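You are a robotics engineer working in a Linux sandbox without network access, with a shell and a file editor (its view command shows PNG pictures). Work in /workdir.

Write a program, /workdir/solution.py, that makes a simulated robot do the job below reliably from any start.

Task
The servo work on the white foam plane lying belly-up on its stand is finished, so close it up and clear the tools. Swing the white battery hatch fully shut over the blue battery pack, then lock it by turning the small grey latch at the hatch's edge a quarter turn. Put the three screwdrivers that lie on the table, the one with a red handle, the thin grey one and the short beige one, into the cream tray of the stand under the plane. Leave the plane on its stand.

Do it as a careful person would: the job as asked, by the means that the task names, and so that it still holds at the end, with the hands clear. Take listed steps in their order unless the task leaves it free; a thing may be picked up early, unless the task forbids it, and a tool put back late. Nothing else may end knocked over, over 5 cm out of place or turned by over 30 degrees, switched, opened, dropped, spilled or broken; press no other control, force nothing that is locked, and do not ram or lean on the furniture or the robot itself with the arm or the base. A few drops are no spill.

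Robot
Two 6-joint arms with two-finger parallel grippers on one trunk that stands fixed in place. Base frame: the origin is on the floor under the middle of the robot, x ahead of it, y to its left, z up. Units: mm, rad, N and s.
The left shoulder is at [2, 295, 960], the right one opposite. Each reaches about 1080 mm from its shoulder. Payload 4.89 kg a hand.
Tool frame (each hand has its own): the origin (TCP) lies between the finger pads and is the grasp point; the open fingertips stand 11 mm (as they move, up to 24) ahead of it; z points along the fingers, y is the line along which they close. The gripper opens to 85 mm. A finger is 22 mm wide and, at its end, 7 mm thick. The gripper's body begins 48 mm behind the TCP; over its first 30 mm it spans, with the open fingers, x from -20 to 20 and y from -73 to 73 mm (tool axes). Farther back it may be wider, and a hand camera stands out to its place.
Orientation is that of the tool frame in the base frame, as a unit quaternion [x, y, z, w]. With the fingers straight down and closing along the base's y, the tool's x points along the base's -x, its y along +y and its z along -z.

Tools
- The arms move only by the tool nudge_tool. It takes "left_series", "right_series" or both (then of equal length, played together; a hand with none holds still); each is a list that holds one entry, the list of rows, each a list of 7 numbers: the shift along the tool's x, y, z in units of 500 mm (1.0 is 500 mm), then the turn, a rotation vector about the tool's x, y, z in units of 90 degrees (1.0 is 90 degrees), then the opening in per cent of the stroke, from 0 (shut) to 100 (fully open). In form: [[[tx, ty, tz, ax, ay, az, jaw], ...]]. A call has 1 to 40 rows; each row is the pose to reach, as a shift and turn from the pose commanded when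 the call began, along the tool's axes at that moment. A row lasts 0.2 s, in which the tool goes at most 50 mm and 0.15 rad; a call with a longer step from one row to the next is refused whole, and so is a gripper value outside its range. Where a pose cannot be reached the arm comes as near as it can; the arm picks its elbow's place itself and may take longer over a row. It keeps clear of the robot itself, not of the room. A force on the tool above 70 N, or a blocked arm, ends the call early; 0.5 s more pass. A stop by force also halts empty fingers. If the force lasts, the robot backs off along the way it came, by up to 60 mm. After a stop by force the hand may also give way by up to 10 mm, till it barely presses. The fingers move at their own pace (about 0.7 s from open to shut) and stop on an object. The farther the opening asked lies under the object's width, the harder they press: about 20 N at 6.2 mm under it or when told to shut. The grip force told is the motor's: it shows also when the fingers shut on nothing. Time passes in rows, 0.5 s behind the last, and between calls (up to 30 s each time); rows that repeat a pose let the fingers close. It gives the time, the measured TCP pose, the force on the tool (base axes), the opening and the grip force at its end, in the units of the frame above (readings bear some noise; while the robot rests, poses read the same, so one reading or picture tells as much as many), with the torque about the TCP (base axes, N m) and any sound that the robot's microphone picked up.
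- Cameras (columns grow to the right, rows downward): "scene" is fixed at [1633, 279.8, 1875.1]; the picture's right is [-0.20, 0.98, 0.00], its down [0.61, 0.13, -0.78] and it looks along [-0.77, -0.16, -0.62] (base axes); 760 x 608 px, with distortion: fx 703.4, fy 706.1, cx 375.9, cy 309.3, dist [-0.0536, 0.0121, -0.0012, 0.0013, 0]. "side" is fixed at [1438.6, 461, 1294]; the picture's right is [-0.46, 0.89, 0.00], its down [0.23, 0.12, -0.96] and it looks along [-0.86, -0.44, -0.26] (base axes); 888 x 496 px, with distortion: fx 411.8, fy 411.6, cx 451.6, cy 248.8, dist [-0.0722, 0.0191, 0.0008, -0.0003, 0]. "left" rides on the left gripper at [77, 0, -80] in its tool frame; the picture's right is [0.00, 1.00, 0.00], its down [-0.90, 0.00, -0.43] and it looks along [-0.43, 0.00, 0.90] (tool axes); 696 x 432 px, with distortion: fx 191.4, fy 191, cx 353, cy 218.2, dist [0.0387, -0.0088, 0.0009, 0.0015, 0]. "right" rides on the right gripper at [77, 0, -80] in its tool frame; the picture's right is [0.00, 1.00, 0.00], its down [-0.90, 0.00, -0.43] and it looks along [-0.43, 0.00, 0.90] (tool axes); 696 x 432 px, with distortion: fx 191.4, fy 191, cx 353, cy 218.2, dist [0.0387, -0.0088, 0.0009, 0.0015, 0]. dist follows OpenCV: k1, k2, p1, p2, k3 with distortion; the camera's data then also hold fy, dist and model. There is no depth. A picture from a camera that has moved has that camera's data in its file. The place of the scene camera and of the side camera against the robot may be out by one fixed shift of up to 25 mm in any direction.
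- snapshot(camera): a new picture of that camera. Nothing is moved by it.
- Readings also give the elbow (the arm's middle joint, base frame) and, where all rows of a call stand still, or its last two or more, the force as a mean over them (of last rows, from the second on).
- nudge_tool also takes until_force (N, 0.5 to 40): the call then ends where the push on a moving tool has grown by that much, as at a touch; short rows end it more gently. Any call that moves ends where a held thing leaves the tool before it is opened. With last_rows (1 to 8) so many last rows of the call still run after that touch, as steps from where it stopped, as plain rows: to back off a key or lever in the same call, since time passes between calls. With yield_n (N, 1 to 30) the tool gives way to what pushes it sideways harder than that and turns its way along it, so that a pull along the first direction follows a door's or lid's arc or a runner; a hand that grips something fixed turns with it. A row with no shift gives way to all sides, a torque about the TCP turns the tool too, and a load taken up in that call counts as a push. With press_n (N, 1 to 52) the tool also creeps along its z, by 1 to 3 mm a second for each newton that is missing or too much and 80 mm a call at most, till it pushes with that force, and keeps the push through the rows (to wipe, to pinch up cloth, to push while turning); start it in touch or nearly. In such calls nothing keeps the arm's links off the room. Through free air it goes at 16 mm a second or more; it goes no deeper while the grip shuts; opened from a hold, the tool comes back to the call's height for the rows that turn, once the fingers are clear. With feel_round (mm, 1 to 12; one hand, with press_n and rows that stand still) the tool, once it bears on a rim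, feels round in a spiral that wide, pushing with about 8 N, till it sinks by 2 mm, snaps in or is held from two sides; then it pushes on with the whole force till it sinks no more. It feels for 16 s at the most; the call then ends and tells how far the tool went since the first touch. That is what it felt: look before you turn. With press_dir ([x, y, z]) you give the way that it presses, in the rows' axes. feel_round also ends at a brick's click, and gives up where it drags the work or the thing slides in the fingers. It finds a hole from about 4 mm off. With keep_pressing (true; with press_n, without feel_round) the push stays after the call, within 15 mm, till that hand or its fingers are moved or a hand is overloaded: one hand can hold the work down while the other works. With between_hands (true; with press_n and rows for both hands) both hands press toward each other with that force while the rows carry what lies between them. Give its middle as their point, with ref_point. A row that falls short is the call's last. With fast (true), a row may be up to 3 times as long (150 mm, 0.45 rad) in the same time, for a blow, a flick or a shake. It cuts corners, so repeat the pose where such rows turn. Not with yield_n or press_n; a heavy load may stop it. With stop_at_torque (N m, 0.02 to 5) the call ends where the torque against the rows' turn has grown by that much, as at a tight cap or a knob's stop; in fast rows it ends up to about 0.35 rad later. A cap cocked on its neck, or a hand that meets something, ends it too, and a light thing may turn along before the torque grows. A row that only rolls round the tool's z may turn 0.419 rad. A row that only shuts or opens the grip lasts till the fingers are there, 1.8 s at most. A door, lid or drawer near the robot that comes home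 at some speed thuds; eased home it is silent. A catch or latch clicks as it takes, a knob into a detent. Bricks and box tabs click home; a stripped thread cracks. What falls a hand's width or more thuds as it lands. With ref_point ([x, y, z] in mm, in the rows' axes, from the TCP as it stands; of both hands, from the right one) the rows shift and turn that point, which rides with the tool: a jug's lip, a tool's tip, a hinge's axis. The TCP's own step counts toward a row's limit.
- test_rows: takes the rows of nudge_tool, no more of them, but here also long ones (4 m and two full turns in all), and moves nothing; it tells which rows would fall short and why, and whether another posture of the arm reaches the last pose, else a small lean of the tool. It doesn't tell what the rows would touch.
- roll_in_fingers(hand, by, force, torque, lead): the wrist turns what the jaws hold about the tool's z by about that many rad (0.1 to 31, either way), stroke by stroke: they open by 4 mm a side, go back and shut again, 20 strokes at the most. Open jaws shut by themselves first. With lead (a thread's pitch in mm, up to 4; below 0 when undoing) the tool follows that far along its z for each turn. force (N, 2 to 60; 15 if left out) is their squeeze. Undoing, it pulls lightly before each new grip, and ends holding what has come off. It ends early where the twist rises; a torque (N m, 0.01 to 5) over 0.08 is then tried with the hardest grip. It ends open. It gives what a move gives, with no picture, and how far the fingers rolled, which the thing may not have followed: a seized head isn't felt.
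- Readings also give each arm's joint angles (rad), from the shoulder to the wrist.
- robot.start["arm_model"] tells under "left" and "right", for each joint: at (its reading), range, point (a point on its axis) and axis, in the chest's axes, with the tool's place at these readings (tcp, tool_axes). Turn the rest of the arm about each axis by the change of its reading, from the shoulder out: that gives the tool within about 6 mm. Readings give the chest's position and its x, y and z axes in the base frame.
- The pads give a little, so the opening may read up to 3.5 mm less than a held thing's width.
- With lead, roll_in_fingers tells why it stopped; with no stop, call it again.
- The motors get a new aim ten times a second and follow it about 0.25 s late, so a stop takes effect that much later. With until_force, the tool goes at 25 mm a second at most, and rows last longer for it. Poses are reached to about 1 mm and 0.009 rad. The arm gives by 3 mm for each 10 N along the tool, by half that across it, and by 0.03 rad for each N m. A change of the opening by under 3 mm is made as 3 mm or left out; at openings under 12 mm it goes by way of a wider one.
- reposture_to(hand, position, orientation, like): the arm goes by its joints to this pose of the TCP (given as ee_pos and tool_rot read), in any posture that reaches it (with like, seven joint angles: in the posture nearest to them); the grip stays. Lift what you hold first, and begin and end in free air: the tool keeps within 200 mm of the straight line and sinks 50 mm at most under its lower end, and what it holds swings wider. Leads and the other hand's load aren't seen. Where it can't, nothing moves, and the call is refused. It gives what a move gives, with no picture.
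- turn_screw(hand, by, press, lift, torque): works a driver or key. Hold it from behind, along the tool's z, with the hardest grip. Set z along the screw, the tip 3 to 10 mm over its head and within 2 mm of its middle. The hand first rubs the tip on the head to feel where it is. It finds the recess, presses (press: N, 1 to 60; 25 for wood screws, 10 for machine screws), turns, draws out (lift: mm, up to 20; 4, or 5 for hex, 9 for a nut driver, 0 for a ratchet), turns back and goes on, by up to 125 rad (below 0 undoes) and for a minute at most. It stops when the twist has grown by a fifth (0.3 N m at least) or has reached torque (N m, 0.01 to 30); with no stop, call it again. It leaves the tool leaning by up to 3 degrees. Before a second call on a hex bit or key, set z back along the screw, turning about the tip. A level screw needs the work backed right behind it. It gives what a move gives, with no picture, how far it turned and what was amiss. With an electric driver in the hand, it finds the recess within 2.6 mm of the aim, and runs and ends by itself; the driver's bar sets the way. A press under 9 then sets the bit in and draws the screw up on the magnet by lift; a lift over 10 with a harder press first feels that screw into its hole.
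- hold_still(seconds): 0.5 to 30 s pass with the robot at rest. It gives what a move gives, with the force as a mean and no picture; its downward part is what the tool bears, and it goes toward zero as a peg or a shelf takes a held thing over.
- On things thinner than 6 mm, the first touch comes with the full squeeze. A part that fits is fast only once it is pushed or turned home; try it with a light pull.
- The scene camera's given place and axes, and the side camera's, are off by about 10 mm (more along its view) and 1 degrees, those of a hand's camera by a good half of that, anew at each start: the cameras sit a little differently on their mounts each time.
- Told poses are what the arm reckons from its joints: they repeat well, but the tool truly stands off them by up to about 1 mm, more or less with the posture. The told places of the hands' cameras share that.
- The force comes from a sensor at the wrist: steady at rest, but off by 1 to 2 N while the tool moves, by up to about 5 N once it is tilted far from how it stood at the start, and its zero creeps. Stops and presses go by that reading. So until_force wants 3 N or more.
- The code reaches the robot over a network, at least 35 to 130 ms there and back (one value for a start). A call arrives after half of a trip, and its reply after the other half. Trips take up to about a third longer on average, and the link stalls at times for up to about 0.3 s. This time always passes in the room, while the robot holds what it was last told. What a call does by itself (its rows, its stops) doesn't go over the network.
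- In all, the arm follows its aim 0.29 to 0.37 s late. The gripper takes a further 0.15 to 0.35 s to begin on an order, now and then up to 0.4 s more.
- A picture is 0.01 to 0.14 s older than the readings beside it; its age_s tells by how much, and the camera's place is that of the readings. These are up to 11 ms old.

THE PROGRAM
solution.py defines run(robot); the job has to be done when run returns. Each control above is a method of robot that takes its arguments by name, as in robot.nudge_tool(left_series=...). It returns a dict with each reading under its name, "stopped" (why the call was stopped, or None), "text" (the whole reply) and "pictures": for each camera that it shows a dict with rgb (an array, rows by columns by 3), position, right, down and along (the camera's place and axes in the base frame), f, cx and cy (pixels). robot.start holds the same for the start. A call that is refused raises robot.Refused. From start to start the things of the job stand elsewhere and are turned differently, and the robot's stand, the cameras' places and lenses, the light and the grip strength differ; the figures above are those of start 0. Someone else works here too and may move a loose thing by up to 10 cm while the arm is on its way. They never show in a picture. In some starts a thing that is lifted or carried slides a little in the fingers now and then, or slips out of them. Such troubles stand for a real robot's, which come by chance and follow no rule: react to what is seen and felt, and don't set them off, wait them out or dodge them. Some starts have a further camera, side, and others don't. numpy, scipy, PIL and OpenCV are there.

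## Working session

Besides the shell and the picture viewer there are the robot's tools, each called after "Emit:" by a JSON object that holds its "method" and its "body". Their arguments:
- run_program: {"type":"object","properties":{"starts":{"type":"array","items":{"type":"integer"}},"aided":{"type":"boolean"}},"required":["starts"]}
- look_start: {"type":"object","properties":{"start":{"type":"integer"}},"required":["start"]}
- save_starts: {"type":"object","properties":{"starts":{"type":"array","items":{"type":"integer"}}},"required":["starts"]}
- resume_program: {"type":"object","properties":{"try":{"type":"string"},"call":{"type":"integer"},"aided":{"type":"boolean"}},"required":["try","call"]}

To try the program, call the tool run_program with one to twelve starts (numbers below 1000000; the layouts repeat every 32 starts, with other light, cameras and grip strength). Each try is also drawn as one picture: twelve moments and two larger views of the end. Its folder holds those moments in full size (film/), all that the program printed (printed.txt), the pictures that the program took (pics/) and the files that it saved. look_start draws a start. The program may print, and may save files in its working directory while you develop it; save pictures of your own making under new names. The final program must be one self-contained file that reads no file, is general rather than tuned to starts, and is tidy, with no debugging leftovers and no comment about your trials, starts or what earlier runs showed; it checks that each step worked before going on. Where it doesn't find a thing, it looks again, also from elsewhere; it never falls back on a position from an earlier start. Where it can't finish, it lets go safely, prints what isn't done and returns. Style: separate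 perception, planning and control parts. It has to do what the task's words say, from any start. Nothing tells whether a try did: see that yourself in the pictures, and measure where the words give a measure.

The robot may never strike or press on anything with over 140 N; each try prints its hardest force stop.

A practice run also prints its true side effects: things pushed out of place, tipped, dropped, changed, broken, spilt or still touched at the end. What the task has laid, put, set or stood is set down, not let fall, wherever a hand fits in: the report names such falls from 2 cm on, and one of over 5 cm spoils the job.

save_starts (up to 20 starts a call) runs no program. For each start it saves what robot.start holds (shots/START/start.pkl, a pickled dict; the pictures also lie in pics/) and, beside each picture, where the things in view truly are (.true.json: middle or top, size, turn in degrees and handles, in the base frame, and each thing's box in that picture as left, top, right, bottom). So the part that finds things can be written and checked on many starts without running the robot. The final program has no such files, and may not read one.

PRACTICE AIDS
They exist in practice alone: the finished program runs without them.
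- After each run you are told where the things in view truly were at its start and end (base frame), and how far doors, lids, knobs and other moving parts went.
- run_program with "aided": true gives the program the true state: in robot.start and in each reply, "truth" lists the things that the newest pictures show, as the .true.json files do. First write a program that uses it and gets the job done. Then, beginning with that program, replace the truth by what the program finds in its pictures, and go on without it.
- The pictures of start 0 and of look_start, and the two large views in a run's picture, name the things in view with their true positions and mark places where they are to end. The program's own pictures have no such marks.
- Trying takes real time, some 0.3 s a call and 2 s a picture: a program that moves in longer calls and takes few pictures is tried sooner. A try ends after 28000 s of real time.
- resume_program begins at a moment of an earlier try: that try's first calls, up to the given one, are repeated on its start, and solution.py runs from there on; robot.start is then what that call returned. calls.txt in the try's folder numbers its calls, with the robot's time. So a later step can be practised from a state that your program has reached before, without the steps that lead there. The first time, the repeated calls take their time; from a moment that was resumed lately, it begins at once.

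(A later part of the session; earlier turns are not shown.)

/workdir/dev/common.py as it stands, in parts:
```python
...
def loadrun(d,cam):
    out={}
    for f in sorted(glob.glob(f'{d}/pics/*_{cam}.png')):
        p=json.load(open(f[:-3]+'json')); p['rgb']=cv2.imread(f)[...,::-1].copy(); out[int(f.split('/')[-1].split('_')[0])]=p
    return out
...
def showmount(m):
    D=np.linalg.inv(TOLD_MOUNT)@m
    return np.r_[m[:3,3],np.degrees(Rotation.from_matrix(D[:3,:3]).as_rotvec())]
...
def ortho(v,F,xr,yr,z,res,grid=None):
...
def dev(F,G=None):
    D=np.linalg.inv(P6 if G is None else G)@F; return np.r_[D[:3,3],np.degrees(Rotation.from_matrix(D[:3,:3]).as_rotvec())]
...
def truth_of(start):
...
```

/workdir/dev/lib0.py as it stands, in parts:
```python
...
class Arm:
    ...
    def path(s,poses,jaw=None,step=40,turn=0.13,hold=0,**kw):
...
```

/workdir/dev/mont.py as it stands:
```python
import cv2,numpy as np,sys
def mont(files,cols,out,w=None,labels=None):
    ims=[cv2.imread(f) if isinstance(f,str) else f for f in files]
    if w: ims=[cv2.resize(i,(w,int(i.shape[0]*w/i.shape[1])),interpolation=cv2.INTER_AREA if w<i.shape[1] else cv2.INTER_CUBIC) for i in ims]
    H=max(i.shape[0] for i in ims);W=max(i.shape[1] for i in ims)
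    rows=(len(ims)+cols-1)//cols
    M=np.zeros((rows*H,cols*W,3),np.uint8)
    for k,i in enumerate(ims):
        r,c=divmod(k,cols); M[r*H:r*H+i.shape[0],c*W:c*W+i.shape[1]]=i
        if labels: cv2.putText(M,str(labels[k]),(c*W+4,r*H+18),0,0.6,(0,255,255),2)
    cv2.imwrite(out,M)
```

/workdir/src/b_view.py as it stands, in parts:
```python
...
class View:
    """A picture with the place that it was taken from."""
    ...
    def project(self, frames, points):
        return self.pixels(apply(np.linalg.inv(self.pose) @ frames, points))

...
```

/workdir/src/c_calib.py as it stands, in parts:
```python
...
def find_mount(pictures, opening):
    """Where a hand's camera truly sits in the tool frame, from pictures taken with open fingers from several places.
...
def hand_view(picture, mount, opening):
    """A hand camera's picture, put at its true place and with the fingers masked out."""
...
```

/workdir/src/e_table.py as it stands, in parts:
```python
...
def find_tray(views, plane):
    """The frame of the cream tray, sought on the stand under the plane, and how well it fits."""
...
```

```bash
cd /workdir && cat src/p_hand.py src/q_plane.py src/r_tools.py; cat dev/common.py
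```

```text
# ======================================================================== control: one hand

class Trouble(Exception):
    """A step could not be done."""


class Hand:
    """One arm with its gripper and its camera."""

    def __init__(self, robot, side):
        self.robot, self.side = robot, side
        self.arm = ArmModel(robot.start, side)
        self.reading = robot.start
        self.grip = STROKE
        self.mount, self.open_pictures = TOLD_MOUNT, []
        self.obstacles, self.yard = np.zeros((1, 4)), None

    def read(self, name):
        return np.asarray(self.reading[f"{self.side}_{name}"], float)

    def pose(self):
        return pose(self.read("ee_pos"), Rotation.from_quat(self.read("tool_rot")).as_matrix())

    def joints(self):
        return self.read("joint angles")[self.arm.moving]

    def opening(self):
        return float(self.read("opening"))

    def play(self, poses, **options):
        """Run these poses as rows; tells whether the call was stopped."""
        steps = np.linalg.inv(self.pose()) @ np.array(poses)
        twists = Rotation.from_matrix(steps[:, :3, :3]).as_rotvec()
        rows = np.column_stack([steps[:, :3, 3] / 500, twists / (np.pi / 2), np.full(len(steps), 100 * self.grip / STROKE)])
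        self.reading = self.robot.nudge_tool(**{f"{self.side}_series": [rows.tolist()]}, **options)
        return bool(self.reading["stopped"])

    def feel(self, targets, stride=3.0, turn=0.1, **options):
        """Move through the targets till a stop that the options ask for; tells whether one came."""
        poses = [self.pose()]
        for target in targets:
            poses += steps_between(poses[-1], target, stride, turn)
        poses = poses[1:] + [poses[-1]]
        for first in range(0, len(poses), 40):
            rows = poses[first:first + 40]
            if self.play(rows, **options):
                return True
            if np.linalg.norm(self.pose()[:3, 3] - rows[-1][:3, 3]) > 8:
                raise Trouble(f"the {self.side} arm fell short of its aim")
        return False

    def move(self, targets, stride=40.0, exact=False):
        """Move through the targets in free air."""
        if self.feel(targets, stride, 0.14):
            raise Trouble(f"the {self.side} arm was stopped on its way")
        if exact and np.linalg.norm(self.pose()[:3, 3] - targets[-1][:3, 3]) > 0.4:
            self.play([targets[-1]] * 2)

    def travel(self, goal):
        """Move to the goal by a way that keeps the arm off what is known to be there."""
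        way = plan_way(self.arm, self.joints(), self.pose(), goal, self.obstacles, self.yard)
        if way is None:
            raise Trouble(f"the {self.side} arm has no free way")
        self.move(way)

        self.grip = opening
        self.play([self.pose()] * 5)
        return self.opening()

    def snapshot(self):
        picture = self.robot.snapshot(camera=self.side)["pictures"][self.side]
        if self.opening() > STROKE - 1:
            self.open_pictures.append(picture)
        return picture

    def look(self):
        return hand_view(self.snapshot(), self.mount, self.opening())

    def calibrate(self):
        """Find the camera's mount from the pictures taken with open fingers, and give those as views."""
        self.mount, fit = find_mount(self.open_pictures, STROKE)
        if fit < 0.2:
            raise Trouble(f"the {self.side} camera does not show the fingers")
        return [hand_view(picture, self.mount, STROKE) for picture in self.open_pictures]


# ======================================================================== control: shutting and locking the hatch

LOOKOUTS = ((500, -170, 1320), (430, -330, 1340), (430, -20, 1330))     # high over the space in front of the robot


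def over(plane, point, yaw):
    return plane @ pose(point, fingers_down(yaw))


def locate_plane(hand):
    """Find the plane from high up, then measure it from nearer. Gives its frame and the near views."""
    for lookout in LOOKOUTS:
        for shift, yaw in ((-30, 180), (0, 135), (20, 90)):
            hand.travel(pose(np.add(lookout, (shift, 0, 0)), fingers_down(yaw)))
            hand.snapshot()
        plane, fit = find_plane(hand.calibrate()[-3:])
        if fit > 0.25:
            break
    else:
        raise Trouble("the plane was not found")
    hand.obstacles = plane_bulk(plane)
    for point, yaw in (((0, 0, 135), 150), ((0, -10, 135), 220), ((20, -30, 135), 270)):
        hand.travel(over(plane, point, yaw))
        hand.snapshot()
    views = hand.calibrate()[-3:]
    return fit_plane(views, plane)[0], views


def inspect_belly(hand, plane):
    """Look at the hatch and the latch from close by. Gives the plane's frame, measured anew, and the views."""
    hand.grip, views = STROKE, []
    for point, yaw in (((20, 0, 70), 180), ((65, 0, 65), 180), ((35, 10, 80), 270)):
        hand.travel(over(plane, point, yaw))
        views.append(hand.look())
    plane, fit = fit_plane(views, plane, 0.5)
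    if fit < 0.2:
        raise Trouble("the plane was lost from sight")
    return plane, views


def swing_hatch(hand, plane, angle):
    """Push the hatch over with the shut fingers and press it home lightly. Gives the height at which it was felt."""
    def pushing(degrees):
        touch = apply(hatch_frame(np.eye(4), degrees), HINGE + (45, 62, 3))
        return over(plane, touch + (0, -11, fingertip(0)), 270)

    behind = pushing(min(angle + 6, 86))
    overhang = max(HINGE[1] - apply(hatch_frame(np.eye(4), angle), (0, 44, 10))[1], 0)
    behind = behind @ pose((10 + overhang, 0, 0))
    hand.grip = 0
    hand.move([plane @ at_height(np.linalg.inv(plane) @ behind, 130)])
    hand.move([behind], 20)
    arc = np.arange(min(angle + 6, 86), 12, -5.0)
    if len(arc):
        hand.move([pushing(degrees) for degrees in arc])
    felt = hand.feel([pushing(12), pushing(-6)], 2, until_force=4)
    height = (np.linalg.inv(plane) @ hand.pose())[2, 3] - fingertip(0)
    hand.move([hand.pose() @ pose((0, 0, -50))])
    return height if felt else None


def shut_hatch(hand, plane, views):
    """Swing the hatch shut. Gives the plane's frame and the close views that show it shut."""
    for _ in range(3):
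        height = swing_hatch(hand, plane, hatch_angle(views, plane))
        plane, views = inspect_belly(hand, plane)
        NOTE("hatch", height, hatch_angle(views, plane), plane)
        if height is not None and abs(height) < 5 and hatch_angle(views, plane) < 3:
            return plane, views
    raise Trouble("the hatch would not shut")


def turn_latch(hand, plane, angle):
    """Pinch the latch by its fin and turn it by this angle, so that the tongue lies over the hatch."""
    def astride(degrees, height=4.5):
        return over(plane, (0, 0, height + fingertip(0)), 180 + degrees)

    hand.grip = 22
    hand.move([astride(angle, 45), astride(angle, 18)], exact=True)
    if not hand.feel([astride(angle)], 2, until_force=4) and 1.5 < hand.set_grip(0) < 8:
        hand.feel([astride(0.5)], 3, 0.06, stop_at_torque=0.2)
    NOTE("latch turn", np.linalg.inv(plane) @ hand.pose(), hand.reading)
    hand.set_grip(22)
    hand.move([hand.pose() @ pose((0, 0, -40))], 20)


def lock_latch(hand, plane, views):
    """Give the latch its quarter turn. Gives the plane's frame as it stands afterwards."""
    for _ in range(3):
        angle = latch_angle(views, plane)
        turn_latch(hand, plane, 90 if angle > 80 else angle)
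        plane, views = inspect_belly(hand, plane)
        NOTE("latch", angle, latch_angle(views, plane), plane)
        if latch_angle(views, plane) < 5:
            return plane
    raise Trouble("the latch would not turn")


# ======================================================================== control: clearing the screwdrivers away

SURVEY = (((-40, 300, 250), 90), ((-60, 330, 170), 180), ((-60, 300, 150), 135), ((-50, 250, 140), 90))
FARTHER = (((60, 420, 200), 180), ((60, 420, 200), 90), ((-60, 480, 200), 135), ((-120, 300, 120), 180))
WHOLE_TABLE = ((-350, 450), (-50, 700))
TOO_FAR = 4.0


class Bench:
    """The left hand's work at the tray, with what it knows of the tray and the table."""

    def __init__(self, hand, plane):
        self.hand = hand
        hand.obstacles = plane_bulk(plane)
        self.tray = levelled(plane) @ pose((86, 35, -312))
        for attempt in (SURVEY, FARTHER):
            self.look_from(attempt)
            self.views = hand.calibrate()
            tray, fit = find_tray(self.views, plane)
            if fit > 0.3:
                break
        else:
            raise Trouble("the tray was not found")
        self.tray, self.table = tray, tray @ pose((0, 0, TABLE))
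        hand.yard = apply(tray, (*YARD, 0))[:2]
        NOTE("tray", tray, fit, hand.mount)

    def look_from(self, places):
        """Views from those of the places (point and yaw in the tray's frame) that the hand can get to."""
        self.hand.grip, views = STROKE, []
        for point, yaw in places:
            try:
                self.hand.travel(self.tray @ pose(point, fingers_down(yaw)))
            except Trouble:
                continue
            views.append(self.hand.look())
        return views

    def search(self, tool):
        """Where the screwdriver lies on the table: by the newest views, else by new ones from more and more places."""
        lying = find_screwdriver(tool, self.views, self.table, WHOLE_TABLE) if self.views else None
        for places in (SURVEY[1:], FARTHER):
            if lying is None:
                self.views = self.look_from(places)
                lying = find_screwdriver(tool, self.views, self.table, WHOLE_TABLE)
        return lying

    def approach(self, tool, lying):
        """Get over the screwdriver, following it if it has been moved. Gives where it lies and the plan, or None."""
        hand = self.hand
        hand.grip = STROKE
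        for _ in range(4):
            transfer = plan_transfer(hand.arm, hand.joints(), tool, lying, self.tray, hand.obstacles)
            NOTE("plan", tool, lying, PLAN)
            if transfer is None:
                raise Trouble("the arm has no room to take it")
            hand.travel(pose((0, 0, HOVER)) @ lying @ transfer.grasp)
            x, y, _ = apply(np.linalg.inv(self.table), lying[:3, 3])
            seen = find_screwdriver(tool, [hand.look()], self.table, ((x - 160, x + 160), (y - 160, y + 160)))
            NOTE("seen", tool, seen)
            if seen is None:
                return None
            if np.linalg.norm(apply(seen, (60, 0, 0)) - apply(lying, (60, 0, 0))) < 10 and seen[:3, 0] @ lying[:3, 0] > 0.98:
                return seen, transfer
            lying = seen
        return None

    def holds(self, tool):
        return 2 * tool.radius - 7 < self.hand.opening() < 2 * tool.radius + 5

    def take(self, tool, lying, grasp):
        """Go down astride the handle till the fingertips feel the table, and grip. Gives the grasp as made, or None."""
        hand, aim = self.hand, lying @ grasp
        hand.grip = 2 * tool.radius + 16
        hand.move([aim @ pose((0, 0, -35))], 15, exact=True)
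        felt = hand.feel([aim @ pose((0, 0, 12))], 2.5, until_force=4)
        depth = (np.linalg.inv(aim) @ hand.pose())[2, 3] - 3
        NOTE("touch", felt, np.linalg.inv(aim) @ hand.pose(), hand.reading)
        if felt and depth > -TOO_FAR - 1:
            self.table = pose((0, 0, depth * aim[2, 2])) @ self.table
            hand.move([aim @ pose((0, 0, depth))])
            hand.set_grip(0)
            NOTE("grip", np.linalg.inv(aim) @ hand.pose(), hand.reading)
            if self.holds(tool):
                return grasp
            hand.set_grip(2 * tool.radius + 16)
        hand.move([aim @ pose((0, 0, -HOVER))])
        return None

    def carry(self, tool, transfer):
        """Carry the screwdriver low to over its lane; tells whether it is still in the fingers."""
        hand = self.hand
        goal = pose((0, 0, CARRY - TRAY_FLOOR)) @ transfer.place @ transfer.grasp
        lifted = at_height(hand.pose(), goal[2, 3])
        if hand.feel([lifted], 12) or not self.holds(tool):
            return False
        NOTE("lifted", hand.look(), hand.reading)
        way = roomiest(hand.arm, hand.joints(), lifted, ways_by_yard(lifted, goal, (*hand.yard, goal[2, 3])), hand.obstacles)
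        if way is None:
            raise Trouble("the arm has no free way to the tray")
        if hand.feel(way[:-1], 30, 0.14) or not self.holds(tool):
            return False
        NOTE("yard", hand.look(), hand.reading)
        return not hand.feel(way[-1:], 20, 0.14) and self.holds(tool)

    def lay(self, tool, transfer):
        """Lower the screwdriver till it meets the tray's floor, let go and draw back."""
        hand, aim = self.hand, transfer.place @ transfer.grasp
        hand.move([pose((0, 0, CARRY - TRAY_FLOOR)) @ aim], exact=True)
        NOTE("over", hand.look(), hand.reading)
        felt = hand.feel([pose((0, 0, -6)) @ aim], 2, until_force=3.5)
        NOTE("laid", felt, np.linalg.inv(aim) @ hand.pose(), hand.reading)
        hand.set_grip(hand.opening() + 7)
        NOTE("open", hand.look(), hand.reading)
        hand.move([hand.pose() @ pose((0, 0, -20)), pose((0, 0, 55)) @ aim], 12)
        hand.move([pose((*hand.yard, aim[2, 3] + 80), aim[:3, :3])])

    def stow(self, tool):
        for _ in range(5):
            lying = self.search(tool)
            if lying is None:
                raise Trouble("it was not found")
            found = self.approach(tool, lying)
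            if found and self.take(tool, found[0], found[1].grasp) is not None and self.carry(tool, found[1]):
                self.lay(tool, found[1])
                NOTE("check", self.look_from((((-50, 200, 110), 90),)))
                return
            self.views = []
            self.hand.move([pose((0, 0, 50)) @ self.hand.pose()])
        raise Trouble("it could not be held")


def run(robot):
    right, left = Hand(robot, "right"), Hand(robot, "left")
    plane, views = locate_plane(right)
    NOTE("plane", plane, right.mount, hatch_angle(views, plane))
    plane, views = shut_hatch(right, plane, views)
    plane = lock_latch(right, plane, views)
    right.travel(pose(LOOKOUTS[1], fingers_down(180)))
    bench = Bench(left, plane)
    for tool in LANES:
        bench.stow(tool)
import sys,pickle,json,glob,time,os
sys.path.insert(0,'/workdir/dev')
for f in sorted(glob.glob('/workdir/src/[a-y]_*.py')): exec(compile(open(f).read(),f,'exec'))
from mont import mont
np.set_printoptions(suppress=True,linewidth=200,precision=2)
def loadrun(d,cam):
    out={}
    for f in sorted(glob.glob(f'{d}/pics/*_{cam}.png')):
        p=json.load(open(f[:-3]+'json')); p['rgb']=cv2.imread(f)[...,::-1].copy(); out[int(f.split('/')[-1].split('_')[0])]=p
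    return out
def mview(p,mount):
    v=View(p); v.pose=v.told@np.linalg.inv(TOLD_MOUNT)@mount; return v
def showmount(m):
    D=np.linalg.inv(TOLD_MOUNT)@m
    return np.r_[m[:3,3],np.degrees(Rotation.from_matrix(D[:3,:3]).as_rotvec())]
_y=unit([43,248,6]); _x=unit([0.984,-0.1735,-0.047]); _z=unit(np.cross(_x,_y)); _x=np.cross(_y,_z)
P6=pose([649.3,-89,1126],np.c_[_x,_y,_z])
def ortho(v,F,xr,yr,z,res,grid=None):
    xs=np.arange(xr[0],xr[1],res); ys=np.arange(yr[1],yr[0],-res)
    X,Y=np.meshgrid(xs,ys); u,w=v.project(F,np.c_[X.ravel(),Y.ravel(),np.full(X.size,z)])
    im=np.clip(cv2.remap(v.rgb[...,::-1].copy(),u.reshape(X.shape),w.reshape(X.shape),cv2.INTER_CUBIC),0,255).astype(np.uint8)
    if grid:
        o=im.copy()
        for g in np.arange(np.ceil(xr[0]/grid)*grid,xr[1],grid):
            c=int(round((g-xr[0])/res)); cv2.line(o,(c,0),(c,len(ys)),(0,200,0),1)
            for t in (im,o): cv2.putText(t,'%g'%g,(c+2,len(ys)-4),0,0.4,(0,0,255),1)
        for g in np.arange(np.ceil(yr[0]/grid)*grid,yr[1],grid):
            c=int(round((yr[1]-g)/res)); cv2.line(o,(0,c),(len(xs),c),(0,200,0),1)
            for t in (im,o): cv2.putText(t,'%g'%g,(2,c-2),0,0.4,(0,0,255),1)
        im=cv2.addWeighted(im,0.6,o,0.4,0)
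    return im
def draw(v,F,pts,k=2,col=(0,0,255),im=None,r=1):
    if im is None: im=cv2.resize(v.rgb[...,::-1].astype(np.uint8),None,fx=k,fy=k,interpolation=cv2.INTER_CUBIC)
    for u in zip(*v.project(F,pts)):
        if abs(u[0])<5000 and abs(u[1])<5000: cv2.circle(im,tuple(np.round((np.array(u)+.5)*k-.5).astype(int).tolist()),r,col,-1)
    return im
def dev(F,G=None):
    D=np.linalg.inv(P6 if G is None else G)@F; return np.r_[D[:3,3],np.degrees(Rotation.from_matrix(D[:3,:3]).as_rotvec())]
LOG=[];COL=[];PLAN=[]
OFF={'flat screwdriver':(RED,-38),'fine screwdriver':(GREY,-45),'pocket screwdriver':(BEIGE,-25)}
def truth_of(start):
    d={}
    for f in glob.glob(f'/workdir/shots/{start%32}/pics/*.true.json'):
        for t in json.load(open(f))['things']: d[t['name']]=t
    out={OFF[n][0]:pose((*d[n]['centre'][:2],760+OFF[n][0].radius-0.5),turned('z',d[n]['yaw']))@pose((OFF[n][1],0,0)) for n in OFF if n in d}
    sh=(-35.4,35.4,0) if start%32 in (3,7,8,10,14,22,30) else (0,0,0)
    out['plane']=pose(sh)@P6@displaced([0,0,0,0,0.1,-0.25]); out['tray']=pose(sh)@pose((741,-71.5,814),turned('z',-11.6))
    return out
```

```bash
cd /workdir && ls runs runs/007_start3 runs/007_start3/film; cat runs/007_start3/printed.txt; cat dev/mont.py; cat shots/3/pics/000_scene.true.json | head -c 5000
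```

```text
runs:
003_start6
004_start6
005_start3
006_start3
007_start3

runs/007_start3:
calls.txt
film
film.png
pics
printed.txt
solution.py

runs/007_start3/film:
00_0s.png
01_13s.png
02_32s.png
03_44s.png
04_64s.png
05_82s.png
06_99s.png
07_115s.png
08_142s.png
09_161s.png
10_191s.png
11_204s.png
plane [612.5 -52.8 1125.5 yaw -9.8] [77.1 0.4 -79.5 yaw 90.6] 80.00
  .. t=27.3 F=[-0.1, -0.5, 0.7] T=[0.07, -0.02, 0.01] open=0.0/30.1 stop=stopped in row 13 (right hand): the force on the tool changed by as much as was asked; the ['heard: thud']
hatch 0.33 1.00 [612.8 -52.1 1124.9 yaw -10.0]
latch turn [0.2 -0.2 29.1 yaw -179.6] t=50.5 F=[1.7, -2.5, 2.2] T=[-0.06, -0.38, -0.01] open=4.0/36.6 stop=None 
latch 91.50 -0.50 [612.0 -52.1 1125.1 yaw -10.0]
tray [704.0 -35.9 812.2 yaw -11.5] 0.66 [77.5 1.5 -86.1 yaw 90.0]
plan short beige screwdriver [620.8 184.1 764.2 yaw 134.3] [0 15 0 False 4 18.00 18.00]
seen short beige screwdriver [621.6 183.9 764.2 yaw 135.6]
touch True [-0.5 -0.3 -0.4 yaw -0.0] t=88.8 F=[0.4, 0.5, 0.5] T=[-0.08, 0.06, 0.03] open=29.7/0.0 stop=stopped in row 16 (left hand): the force on the tool changed by as much as was asked; the  
grip [0.3 -0.1 -3.4 yaw 0.3] t=92.2 F=[-0.1, 0.0, -0.7] T=[0.01, 0.02, -0.01] open=14.1/39.5 stop=None 
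lifted  t=94.2 F=[0.4, 0.6, -0.9] T=[-0.06, 0.07, 0.02] open=14.1/39.8 stop=None 
yard  t=99.2 F=[-0.1, 1.1, -0.8] T=[-0.15, -0.01, -0.01] open=14.1/39.4 stop=None 
over  t=104.1 F=[0.5, 0.9, -0.6] T=[-0.12, 0.07, -0.03] open=14.1/39.9 stop=None 
laid True [2.0 -1.2 -9.2 yaw -0.1] t=108.7 F=[0.4, 1.4, 0.8] T=[-0.15, 0.09, -0.02] open=14.1/39.5 stop=stopped in row 19 (left hand): the force on the tool changed by as much as was asked; the  
open  t=110.7 F=[0.5, 1.0, 0.2] T=[-0.11, 0.08, -0.02] open=21.6/0.0 stop=None 
check []
plan red screwdriver [763.1 324.8 771.0 yaw 95.5] [0 0 0 False -4 15.26 15.26]
seen red screwdriver [763.3 323.6 771.0 yaw 95.1]
touch True [0.1 0.4 3.9 yaw -0.0] t=130.2 F=[0.2, 0.6, 1.1] T=[-0.1, 0.06, 0.0] open=36.3/0.0 stop=stopped in row 18 (left hand): the force on the tool changed by as much as was asked; the  
grip [0.9 0.1 0.7 yaw -0.0] t=133.5 F=[0.5, 0.5, 0.4] T=[-0.07, 0.08, -0.02] open=22.0/40.3 stop=None 
lifted  t=135.6 F=[0.6, 0.5, -0.8] T=[-0.07, 0.09, -0.02] open=22.0/39.6 stop=None 
yard  t=141.6 F=[0.1, 0.6, -0.4] T=[-0.09, 0.02, 0.01] open=21.6/39.9 stop=None 
over  t=146.7 F=[1.1, 0.0, -0.9] T=[0.01, 0.18, 0.0] open=21.6/40.2 stop=None 
laid True [0.2 1.7 -23.9 yaw 0.0] t=149.8 F=[0.5, 0.5, 0.6] T=[-0.08, 0.07, 0.02] open=21.6/39.6 stop=stopped in row 12 (left hand): the force on the tool changed by as much as was asked; the  
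open  t=151.8 F=[0.2, 0.4, 0.3] T=[-0.05, 0.04, 0.02] open=27.9/0.1 stop=None 
check []
plan thin grey screwdriver [710.7 236.2 768.4 yaw 135.2] [180 0 0 False 4 12.91 12.54]
seen thin grey screwdriver [709.7 237.9 768.4 yaw 135.0]
touch True [-0.0 -0.6 2.9 yaw 0.1] t=175.4 F=[0.3, 0.3, 1.0] T=[-0.05, 0.06, 0.0] open=32.8/0.5 stop=stopped in row 18 (left hand): the force on the tool changed by as much as was asked; the  
grip [0.2 0.2 -0.2 yaw -0.4] t=178.8 F=[0.3, 0.3, -0.2] T=[-0.05, 0.07, 0.0] open=18.0/40.0 stop=None 
lifted  t=180.8 F=[0.2, 0.9, -0.7] T=[-0.11, 0.03, -0.02] open=18.0/39.8 stop=None 
yard  t=188.0 F=[0.9, 1.0, -0.3] T=[-0.13, 0.14, -0.01] open=18.0/39.8 stop=None 
over  t=192.1 F=[0.1, 0.6, 0.1] T=[-0.08, 0.04, -0.01] open=18.0/40.1 stop=None 
laid True [0.1 0.8 -8.9 yaw 0.2] t=196.6 F=[0.1, 0.9, 1.4] T=[-0.18, 0.07, -0.01] open=18.0/40.1 stop=stopped in row 19 (left hand): the force on the tool changed by as much as was asked; the  
open  t=198.7 F=[0.2, 0.8, 0.1] T=[-0.1, 0.05, 0.0] open=25.3/0.0 stop=None 
check []
import cv2,numpy as np,sys
def mont(files,cols,out,w=None,labels=None):
    ims=[cv2.imread(f) if isinstance(f,str) else f for f in files]
    if w: ims=[cv2.resize(i,(w,int(i.shape[0]*w/i.shape[1])),interpolation=cv2.INTER_AREA if w<i.shape[1] else cv2.INTER_CUBIC) for i in ims]
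    H=max(i.shape[0] for i in ims);W=max(i.shape[1] for i in ims)
    rows=(len(ims)+cols-1)//cols
    M=np.zeros((rows*H,cols*W,3),np.uint8)
    for k,i in enumerate(ims):
        r,c=divmod(k,cols); M[r*H:r*H+i.shape[0],c*W:c*W+i.shape[1]]=i
        if labels: cv2.putText(M,str(labels[k]),(c*W+4,r*H+18),0,0.6,(0,255,255),2)
    cv2.imwrite(out,M)
{"time_s": 0.0, "things": [{"name": "battery hatch", "centre": [686.0, -105.0, 1166.0], "handles": [[689.0, -104.0, 1209.0]], "moves": "turns", "axis": [0.98, -0.17, -0.05], "pivot": [684.0, -111.0, 1120.0], "now": 80.0, "shut_open": [0.0, 165.0], "box": [256, 195, 314, 256]}, {"name": "hatch latch", "centre": [615.0, -51.0, 1131.0], "handles": [[614.0, -54.0, 1134.0]], "moves": "turns", "axis": [0.04, -0.03, 1.0], "pivot": [614.0, -54.0, 1126.0], "now": 90.0, "shut_open": [0.0, 90.0], "box": [327, 229, 337, 239]}, {"name": "flat screwdriver", "centre": [761.0, 363.0, 770.0], "size": [160.0, 22.0, 19.0], "yaw": 95.0, "tilt": 0, "foot_top_z": [760.0, 779.0], "box": [412, 474, 487, 517]}, {"name": "parts tray", "centre": [705.0, -36.0, 797.0], "size": [212.0, 300.0, 34.0], "yaw": 168.0, "tilt": 0, "foot_top_z": [780.0, 814.0], "box": [241, 327, 393, 441]}, {"name": "fine screwdriver", "centre": [681.0, 267.0, 768.0], "size": [155.0, 18.0, 16.0], "yaw": 135.0, "tilt": 0, "foot_top_z": [760.0, 776.0], "box": [394, 444, 468, 456]}, {"name": "pocket screwdriver", "centre": [605.0, 202.0, 766.0], "size": [90.0, 14.0, 12.0], "yaw": 135.0, "tilt": 0, "foot_top_z": [760.0, 772.0], "box": [406, 411, 447, 418]}, {"name": "left main wheel", "centre": [567.0, -175.0, 1194.0], "moves": "turns", "axis": [-0.17, -0.98, -0.02], "pivot": [567.0, -175.0, 1194.0], "now": -0.2, "shut_open": [0.0, 360.0], "box": [289, 168, 314, 196]}, {"name": "right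 main wheel", "centre": [611.0, 73.0, 1200.0], "moves": "turns", "axis": [-0.17, -0.98, -0.02], "pivot": [611.0, 73.0, 1200.0], "now": -0.2, "shut_open": [0.0, 360.0], "box": [367, 207, 393, 237]}, {"name": "elevator link adjuster", "centre": [211.0, -20.0, 1092.0], "handles": [[211.0, -20.0, 1092.0]], "moves": "turns", "axis": [-0.98, 0.17, 0.05], "pivot": [221.0, -22.0, 1091.0], "now": 360.0, "shut_open": [0.0, 1080.0], "box": [447, 183, 461, 190]}, {"name": "rudder link adjuster", "centre": [219.0, 45.0, 1033.0], "handles": [[219.0, 45.0, 1033.0]], "moves": "turns", "axis": [-0.98, 0.17, 0.05], "pivot": [229.0, 43.0, 1033.0], "now": -360.0, "shut_open": [0.0, 1080.0]}, {"name": "elevator", "centre": [173.0, 25.0, 1068.0], "moves": "turns", "axis": [-0.17, -0.98, -0.02], "pivot": [190.0, 22.0, 1068.0], "now": 3.0, "shut_open": [0.0, 30.0], "box": [413, 171, 541, 227]}, {"name": "foam trainer plane", "centre": [554.0, -41.0, 1037.0], "size": [777.0, 400.0, 328.0], "yaw": 170.0, "tilt": 3, "foot_top_z": [851.0, 1223.0], "box": [192, 174, 534, 347]}, {"name": "battery strap", "centre": [656.0, -80.0, 1086.0], "corners": [[645.0, -92.0, 1073.0], [661.0, -95.0, 1080.0], [669.0, -56.0, 1089.0], [653.0, -53.0, 1090.0]], "top_z": 1095.0, "own_corners": [[661.0, -94.0, 1064.0], [645.0, -92.0, 1065.0], [653.0, -53.0, 1090.0], [669.0, -56.0, 1089.0]], "lies_open": 0.79, "box": [301, 252, 316, 260]}, {"name": "battery pack", "centre": [659.0, -72.0, 1074.0], "size": [72.0, 34.0, 22.0], "yaw": 170.0, "tilt": 3, "foot_top_z": [1061.0, 1087.0], "box": [292, 250, 323, 268]}, {"name": "rudder", "centre": [146.0, 33.0, 976.0], "moves": "turns", "axis": [0.04, -0.03, 1.0], "pivot": [167.0, 28.0, 981.0], "now": -3.0, "shut_open": [0.0, 35.0], "box": [472, 223, 485, 256]}]}
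```

View /workdir/start0/pics/000_side.png

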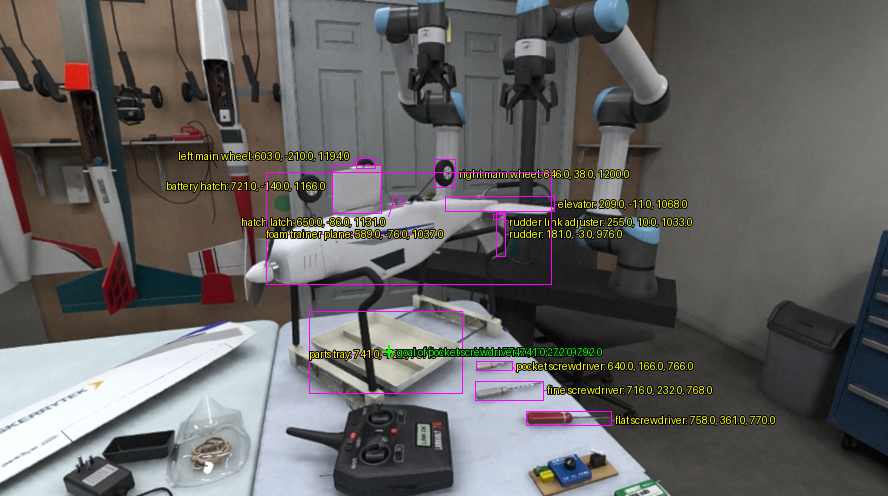

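```bash
cd /workdir && ls runs/007_start3/pics/*.png | tr '\n' ' '; cat runs/007_start3/calls.txt | sed -n 50,140p | cut -c1-140
```

```text
runs/007_start3/pics/000_left.png runs/007_start3/pics/000_right.png runs/007_start3/pics/000_scene.png runs/007_start3/pics/000_side.png runs/007_start3/pics/002_right.png runs/007_start3/pics/004_right.png runs/007_start3/pics/007_right.png runs/007_start3/pics/009_right.png runs/007_start3/pics/012_right.png runs/007_start3/pics/014_right.png runs/007_start3/pics/024_right.png runs/007_start3/pics/026_right.png runs/007_start3/pics/028_right.png runs/007_start3/pics/041_right.png runs/007_start3/pics/043_right.png runs/007_start3/pics/045_right.png runs/007_start3/pics/049_left.png runs/007_start3/pics/052_left.png runs/007_start3/pics/054_left.png runs/007_start3/pics/056_left.png runs/007_start3/pics/059_left.png runs/007_start3/pics/068_left.png runs/007_start3/pics/070_left.png runs/007_start3/pics/075_left.png runs/007_start3/pics/079_left.png runs/007_start3/pics/084_left.png runs/007_start3/pics/087_left.png runs/007_start3/pics/095_left.png runs/007_start3/pics/098_left.png runs/007_start3/pics/102_left.png runs/007_start3/pics/106_left.png runs/007_start3/pics/111_left.png runs/007_start3/pics/113_left.png runs/007_start3/pics/121_left.png runs/007_start3/pics/123_left.png runs/007_start3/pics/127_left.png runs/007_start3/pics/130_left.png runs/007_start3/pics/135_left.png 50 88.8 s nudge_tool
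51 89.9 s nudge_tool
52 92.2 s nudge_tool
53 94.2 s nudge_tool
54 94.3 s snapshot
55 99.2 s nudge_tool
56 99.3 s snapshot
57 102.0 s nudge_tool
58 103.0 s nudge_tool
59 104.1 s nudge_tool
60 104.2 s snapshot
61 108.7 s nudge_tool
62 110.7 s nudge_tool
63 110.9 s snapshot
64 112.8 s nudge_tool
65 114.6 s nudge_tool
66 120.1 s nudge_tool
67 120.2 s snapshot
68 123.1 s nudge_tool
69 123.1 s snapshot
70 125.0 s nudge_tool
71 126.0 s nudge_tool
72 130.2 s nudge_tool
73 131.2 s nudge_tool
74 133.5 s nudge_tool
75 135.6 s nudge_tool
76 135.7 s snapshot
77 141.6 s nudge_tool
78 141.7 s snapshot
79 144.5 s nudge_tool
80 145.6 s nudge_tool
81 146.7 s nudge_tool
82 146.8 s snapshot
83 149.8 s nudge_tool
84 151.8 s nudge_tool
85 151.9 s snapshot
86 153.4 s nudge_tool
87 155.2 s nudge_tool
88 160.9 s nudge_tool
89 161.0 s snapshot
90 169.4 s nudge_tool
91 169.5 s snapshot
92 171.3 s nudge_tool
93 175.4 s nudge_tool
94 176.5 s nudge_tool
95 178.8 s nudge_tool
96 180.8 s nudge_tool
97 180.9 s snapshot
98 188.0 s nudge_tool
99 188.1 s snapshot
100 191.0 s nudge_tool
101 192.1 s nudge_tool
102 192.1 s snapshot
103 196.6 s nudge_tool
104 198.7 s nudge_tool
105 198.8 s snapshot
106 200.7 s nudge_tool
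107 202.5 s nudge_tool
108 204.0 s nudge_tool
109 204.1 s snapshot
```

```bash
cd /workdir && python3 -c "
import sys; sys.path.insert(0,'dev')
from mont import mont
import glob
fs=sorted(glob.glob('runs/007_start3/pics/*_left.png'))
sel=[f for f in fs if int(f.split('/')[-1].split('_')[0]) in (84,111,135)]
mont(sel,1,'out/a.png',w=1044)
"
```

```text
(no output)
```

View /workdir/out/a.png

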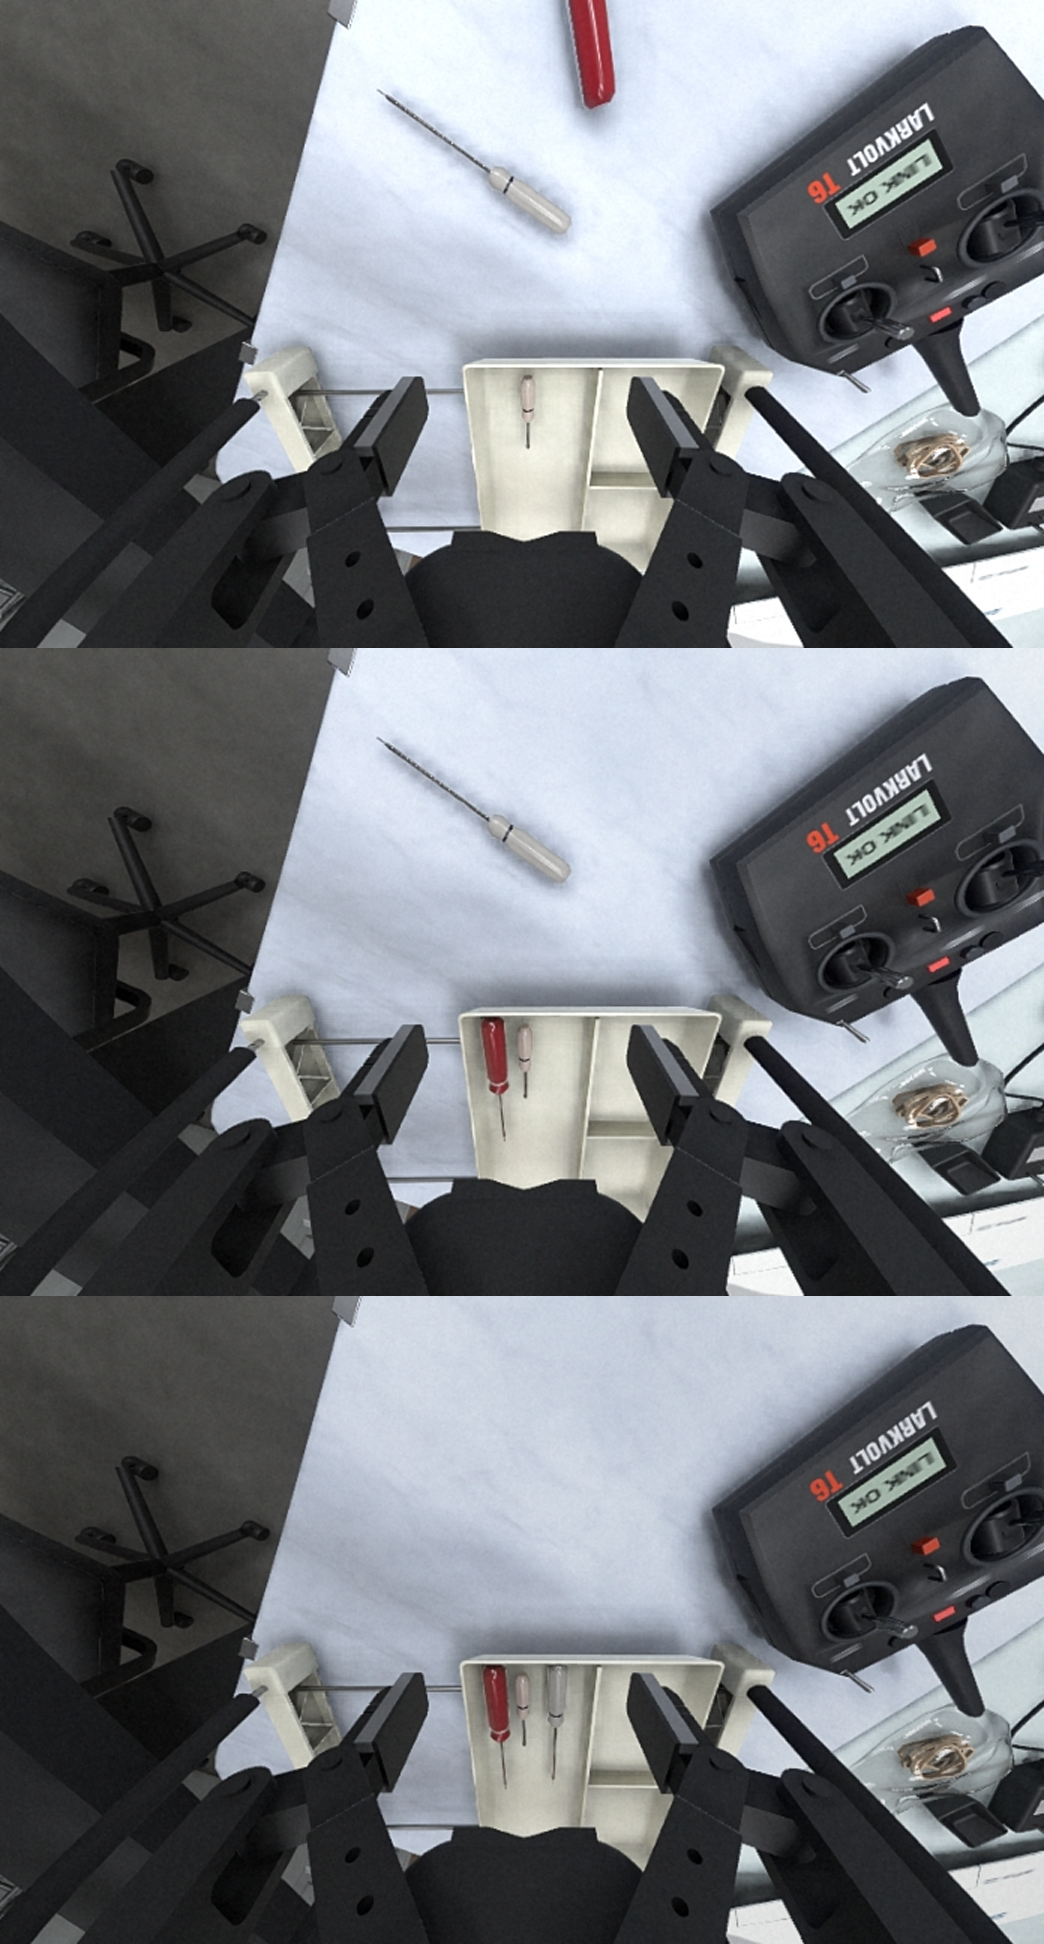

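```bash
cd /workdir && cat > dev/t.py <<'E'
from common import *
R=loadrun('runs/007_start3','left')
mount,fit=find_mount([R[k] for k in (49,52,54,56)],85)
print(showmount(mount),fit)
T=truth_of(3)['tray']
v=hand_view(R[135],mount,85)
tr,fit=find_tray([hand_view(R[k],mount,85) for k in (49,52,54,56)],truth_of(3)['plane']); print(dev(tr,T),fit)
im=ortho(v,T,(-120,20),(-40,170),-16,0.25,grid=20)
lg=np.log(v.rgb+12)
def chan(c,k):
    vv=View(R[135]); vv.pose=v.pose; c=cv2.GaussianBlur(c,(0,0),0.8); vv.rgb=np.repeat(np.clip(128+k*c,0,255)[...,None],3,2).astype(np.float32); return ortho(vv,T,(-120,20),(-40,170),-16,0.25)
mont([im,chan(lg[...,0]-lg[...,2],600),chan(lg[...,0]+lg[...,2]-2*lg[...,1],600)],3,'out/a.png')
for n,p in dict(red=(-76,110),beige=(-54,120),grey=(-24,110),cream=(-40,40),cream2=(-10,100),cream3=(-40,110),cloth=(0,230)).items():
    u,w=v.project(T,np.array([[*p,-16]])); c=cv2.GaussianBlur(v.rgb,(0,0),1)[int(w[0]+.5),int(u[0]+.5)]; l=np.log(c+12)
    print(n,c,'warm %.2f pink %.2f'%(l[0]-l[2],l[0]+l[2]-2*l[1]))
mont([f'runs/007_start3/pics/{k:03d}_left.png' for k in (70,75,98,102,123,127)],2,'out/b.png')
E
python3 dev/t.py
```

```text
[ 77.47   1.46 -86.06  -0.25  -0.08  -0.02] 0.5080298781394958
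[-1.58 -0.15 -1.81  0.    0.    0.12] 0.6607538461685181
red [106.13  39.8   41.8 ] warm 0.79 pink 0.86
beige [138.53 130.95 122.95] warm 0.11 pink -0.01
grey [151.49 150.35 147.75] warm 0.02 pink -0.01
cream [189.49 188.66 178.27] warm 0.06 pink -0.05
cream2 [169.13 168.89 158.34] warm 0.06 pink -0.06
cream3 [123.45 124.04 115.1 ] warm 0.06 pink -0.07
cloth [198.69 208.02 220.96] warm -0.10 pink 0.01
```

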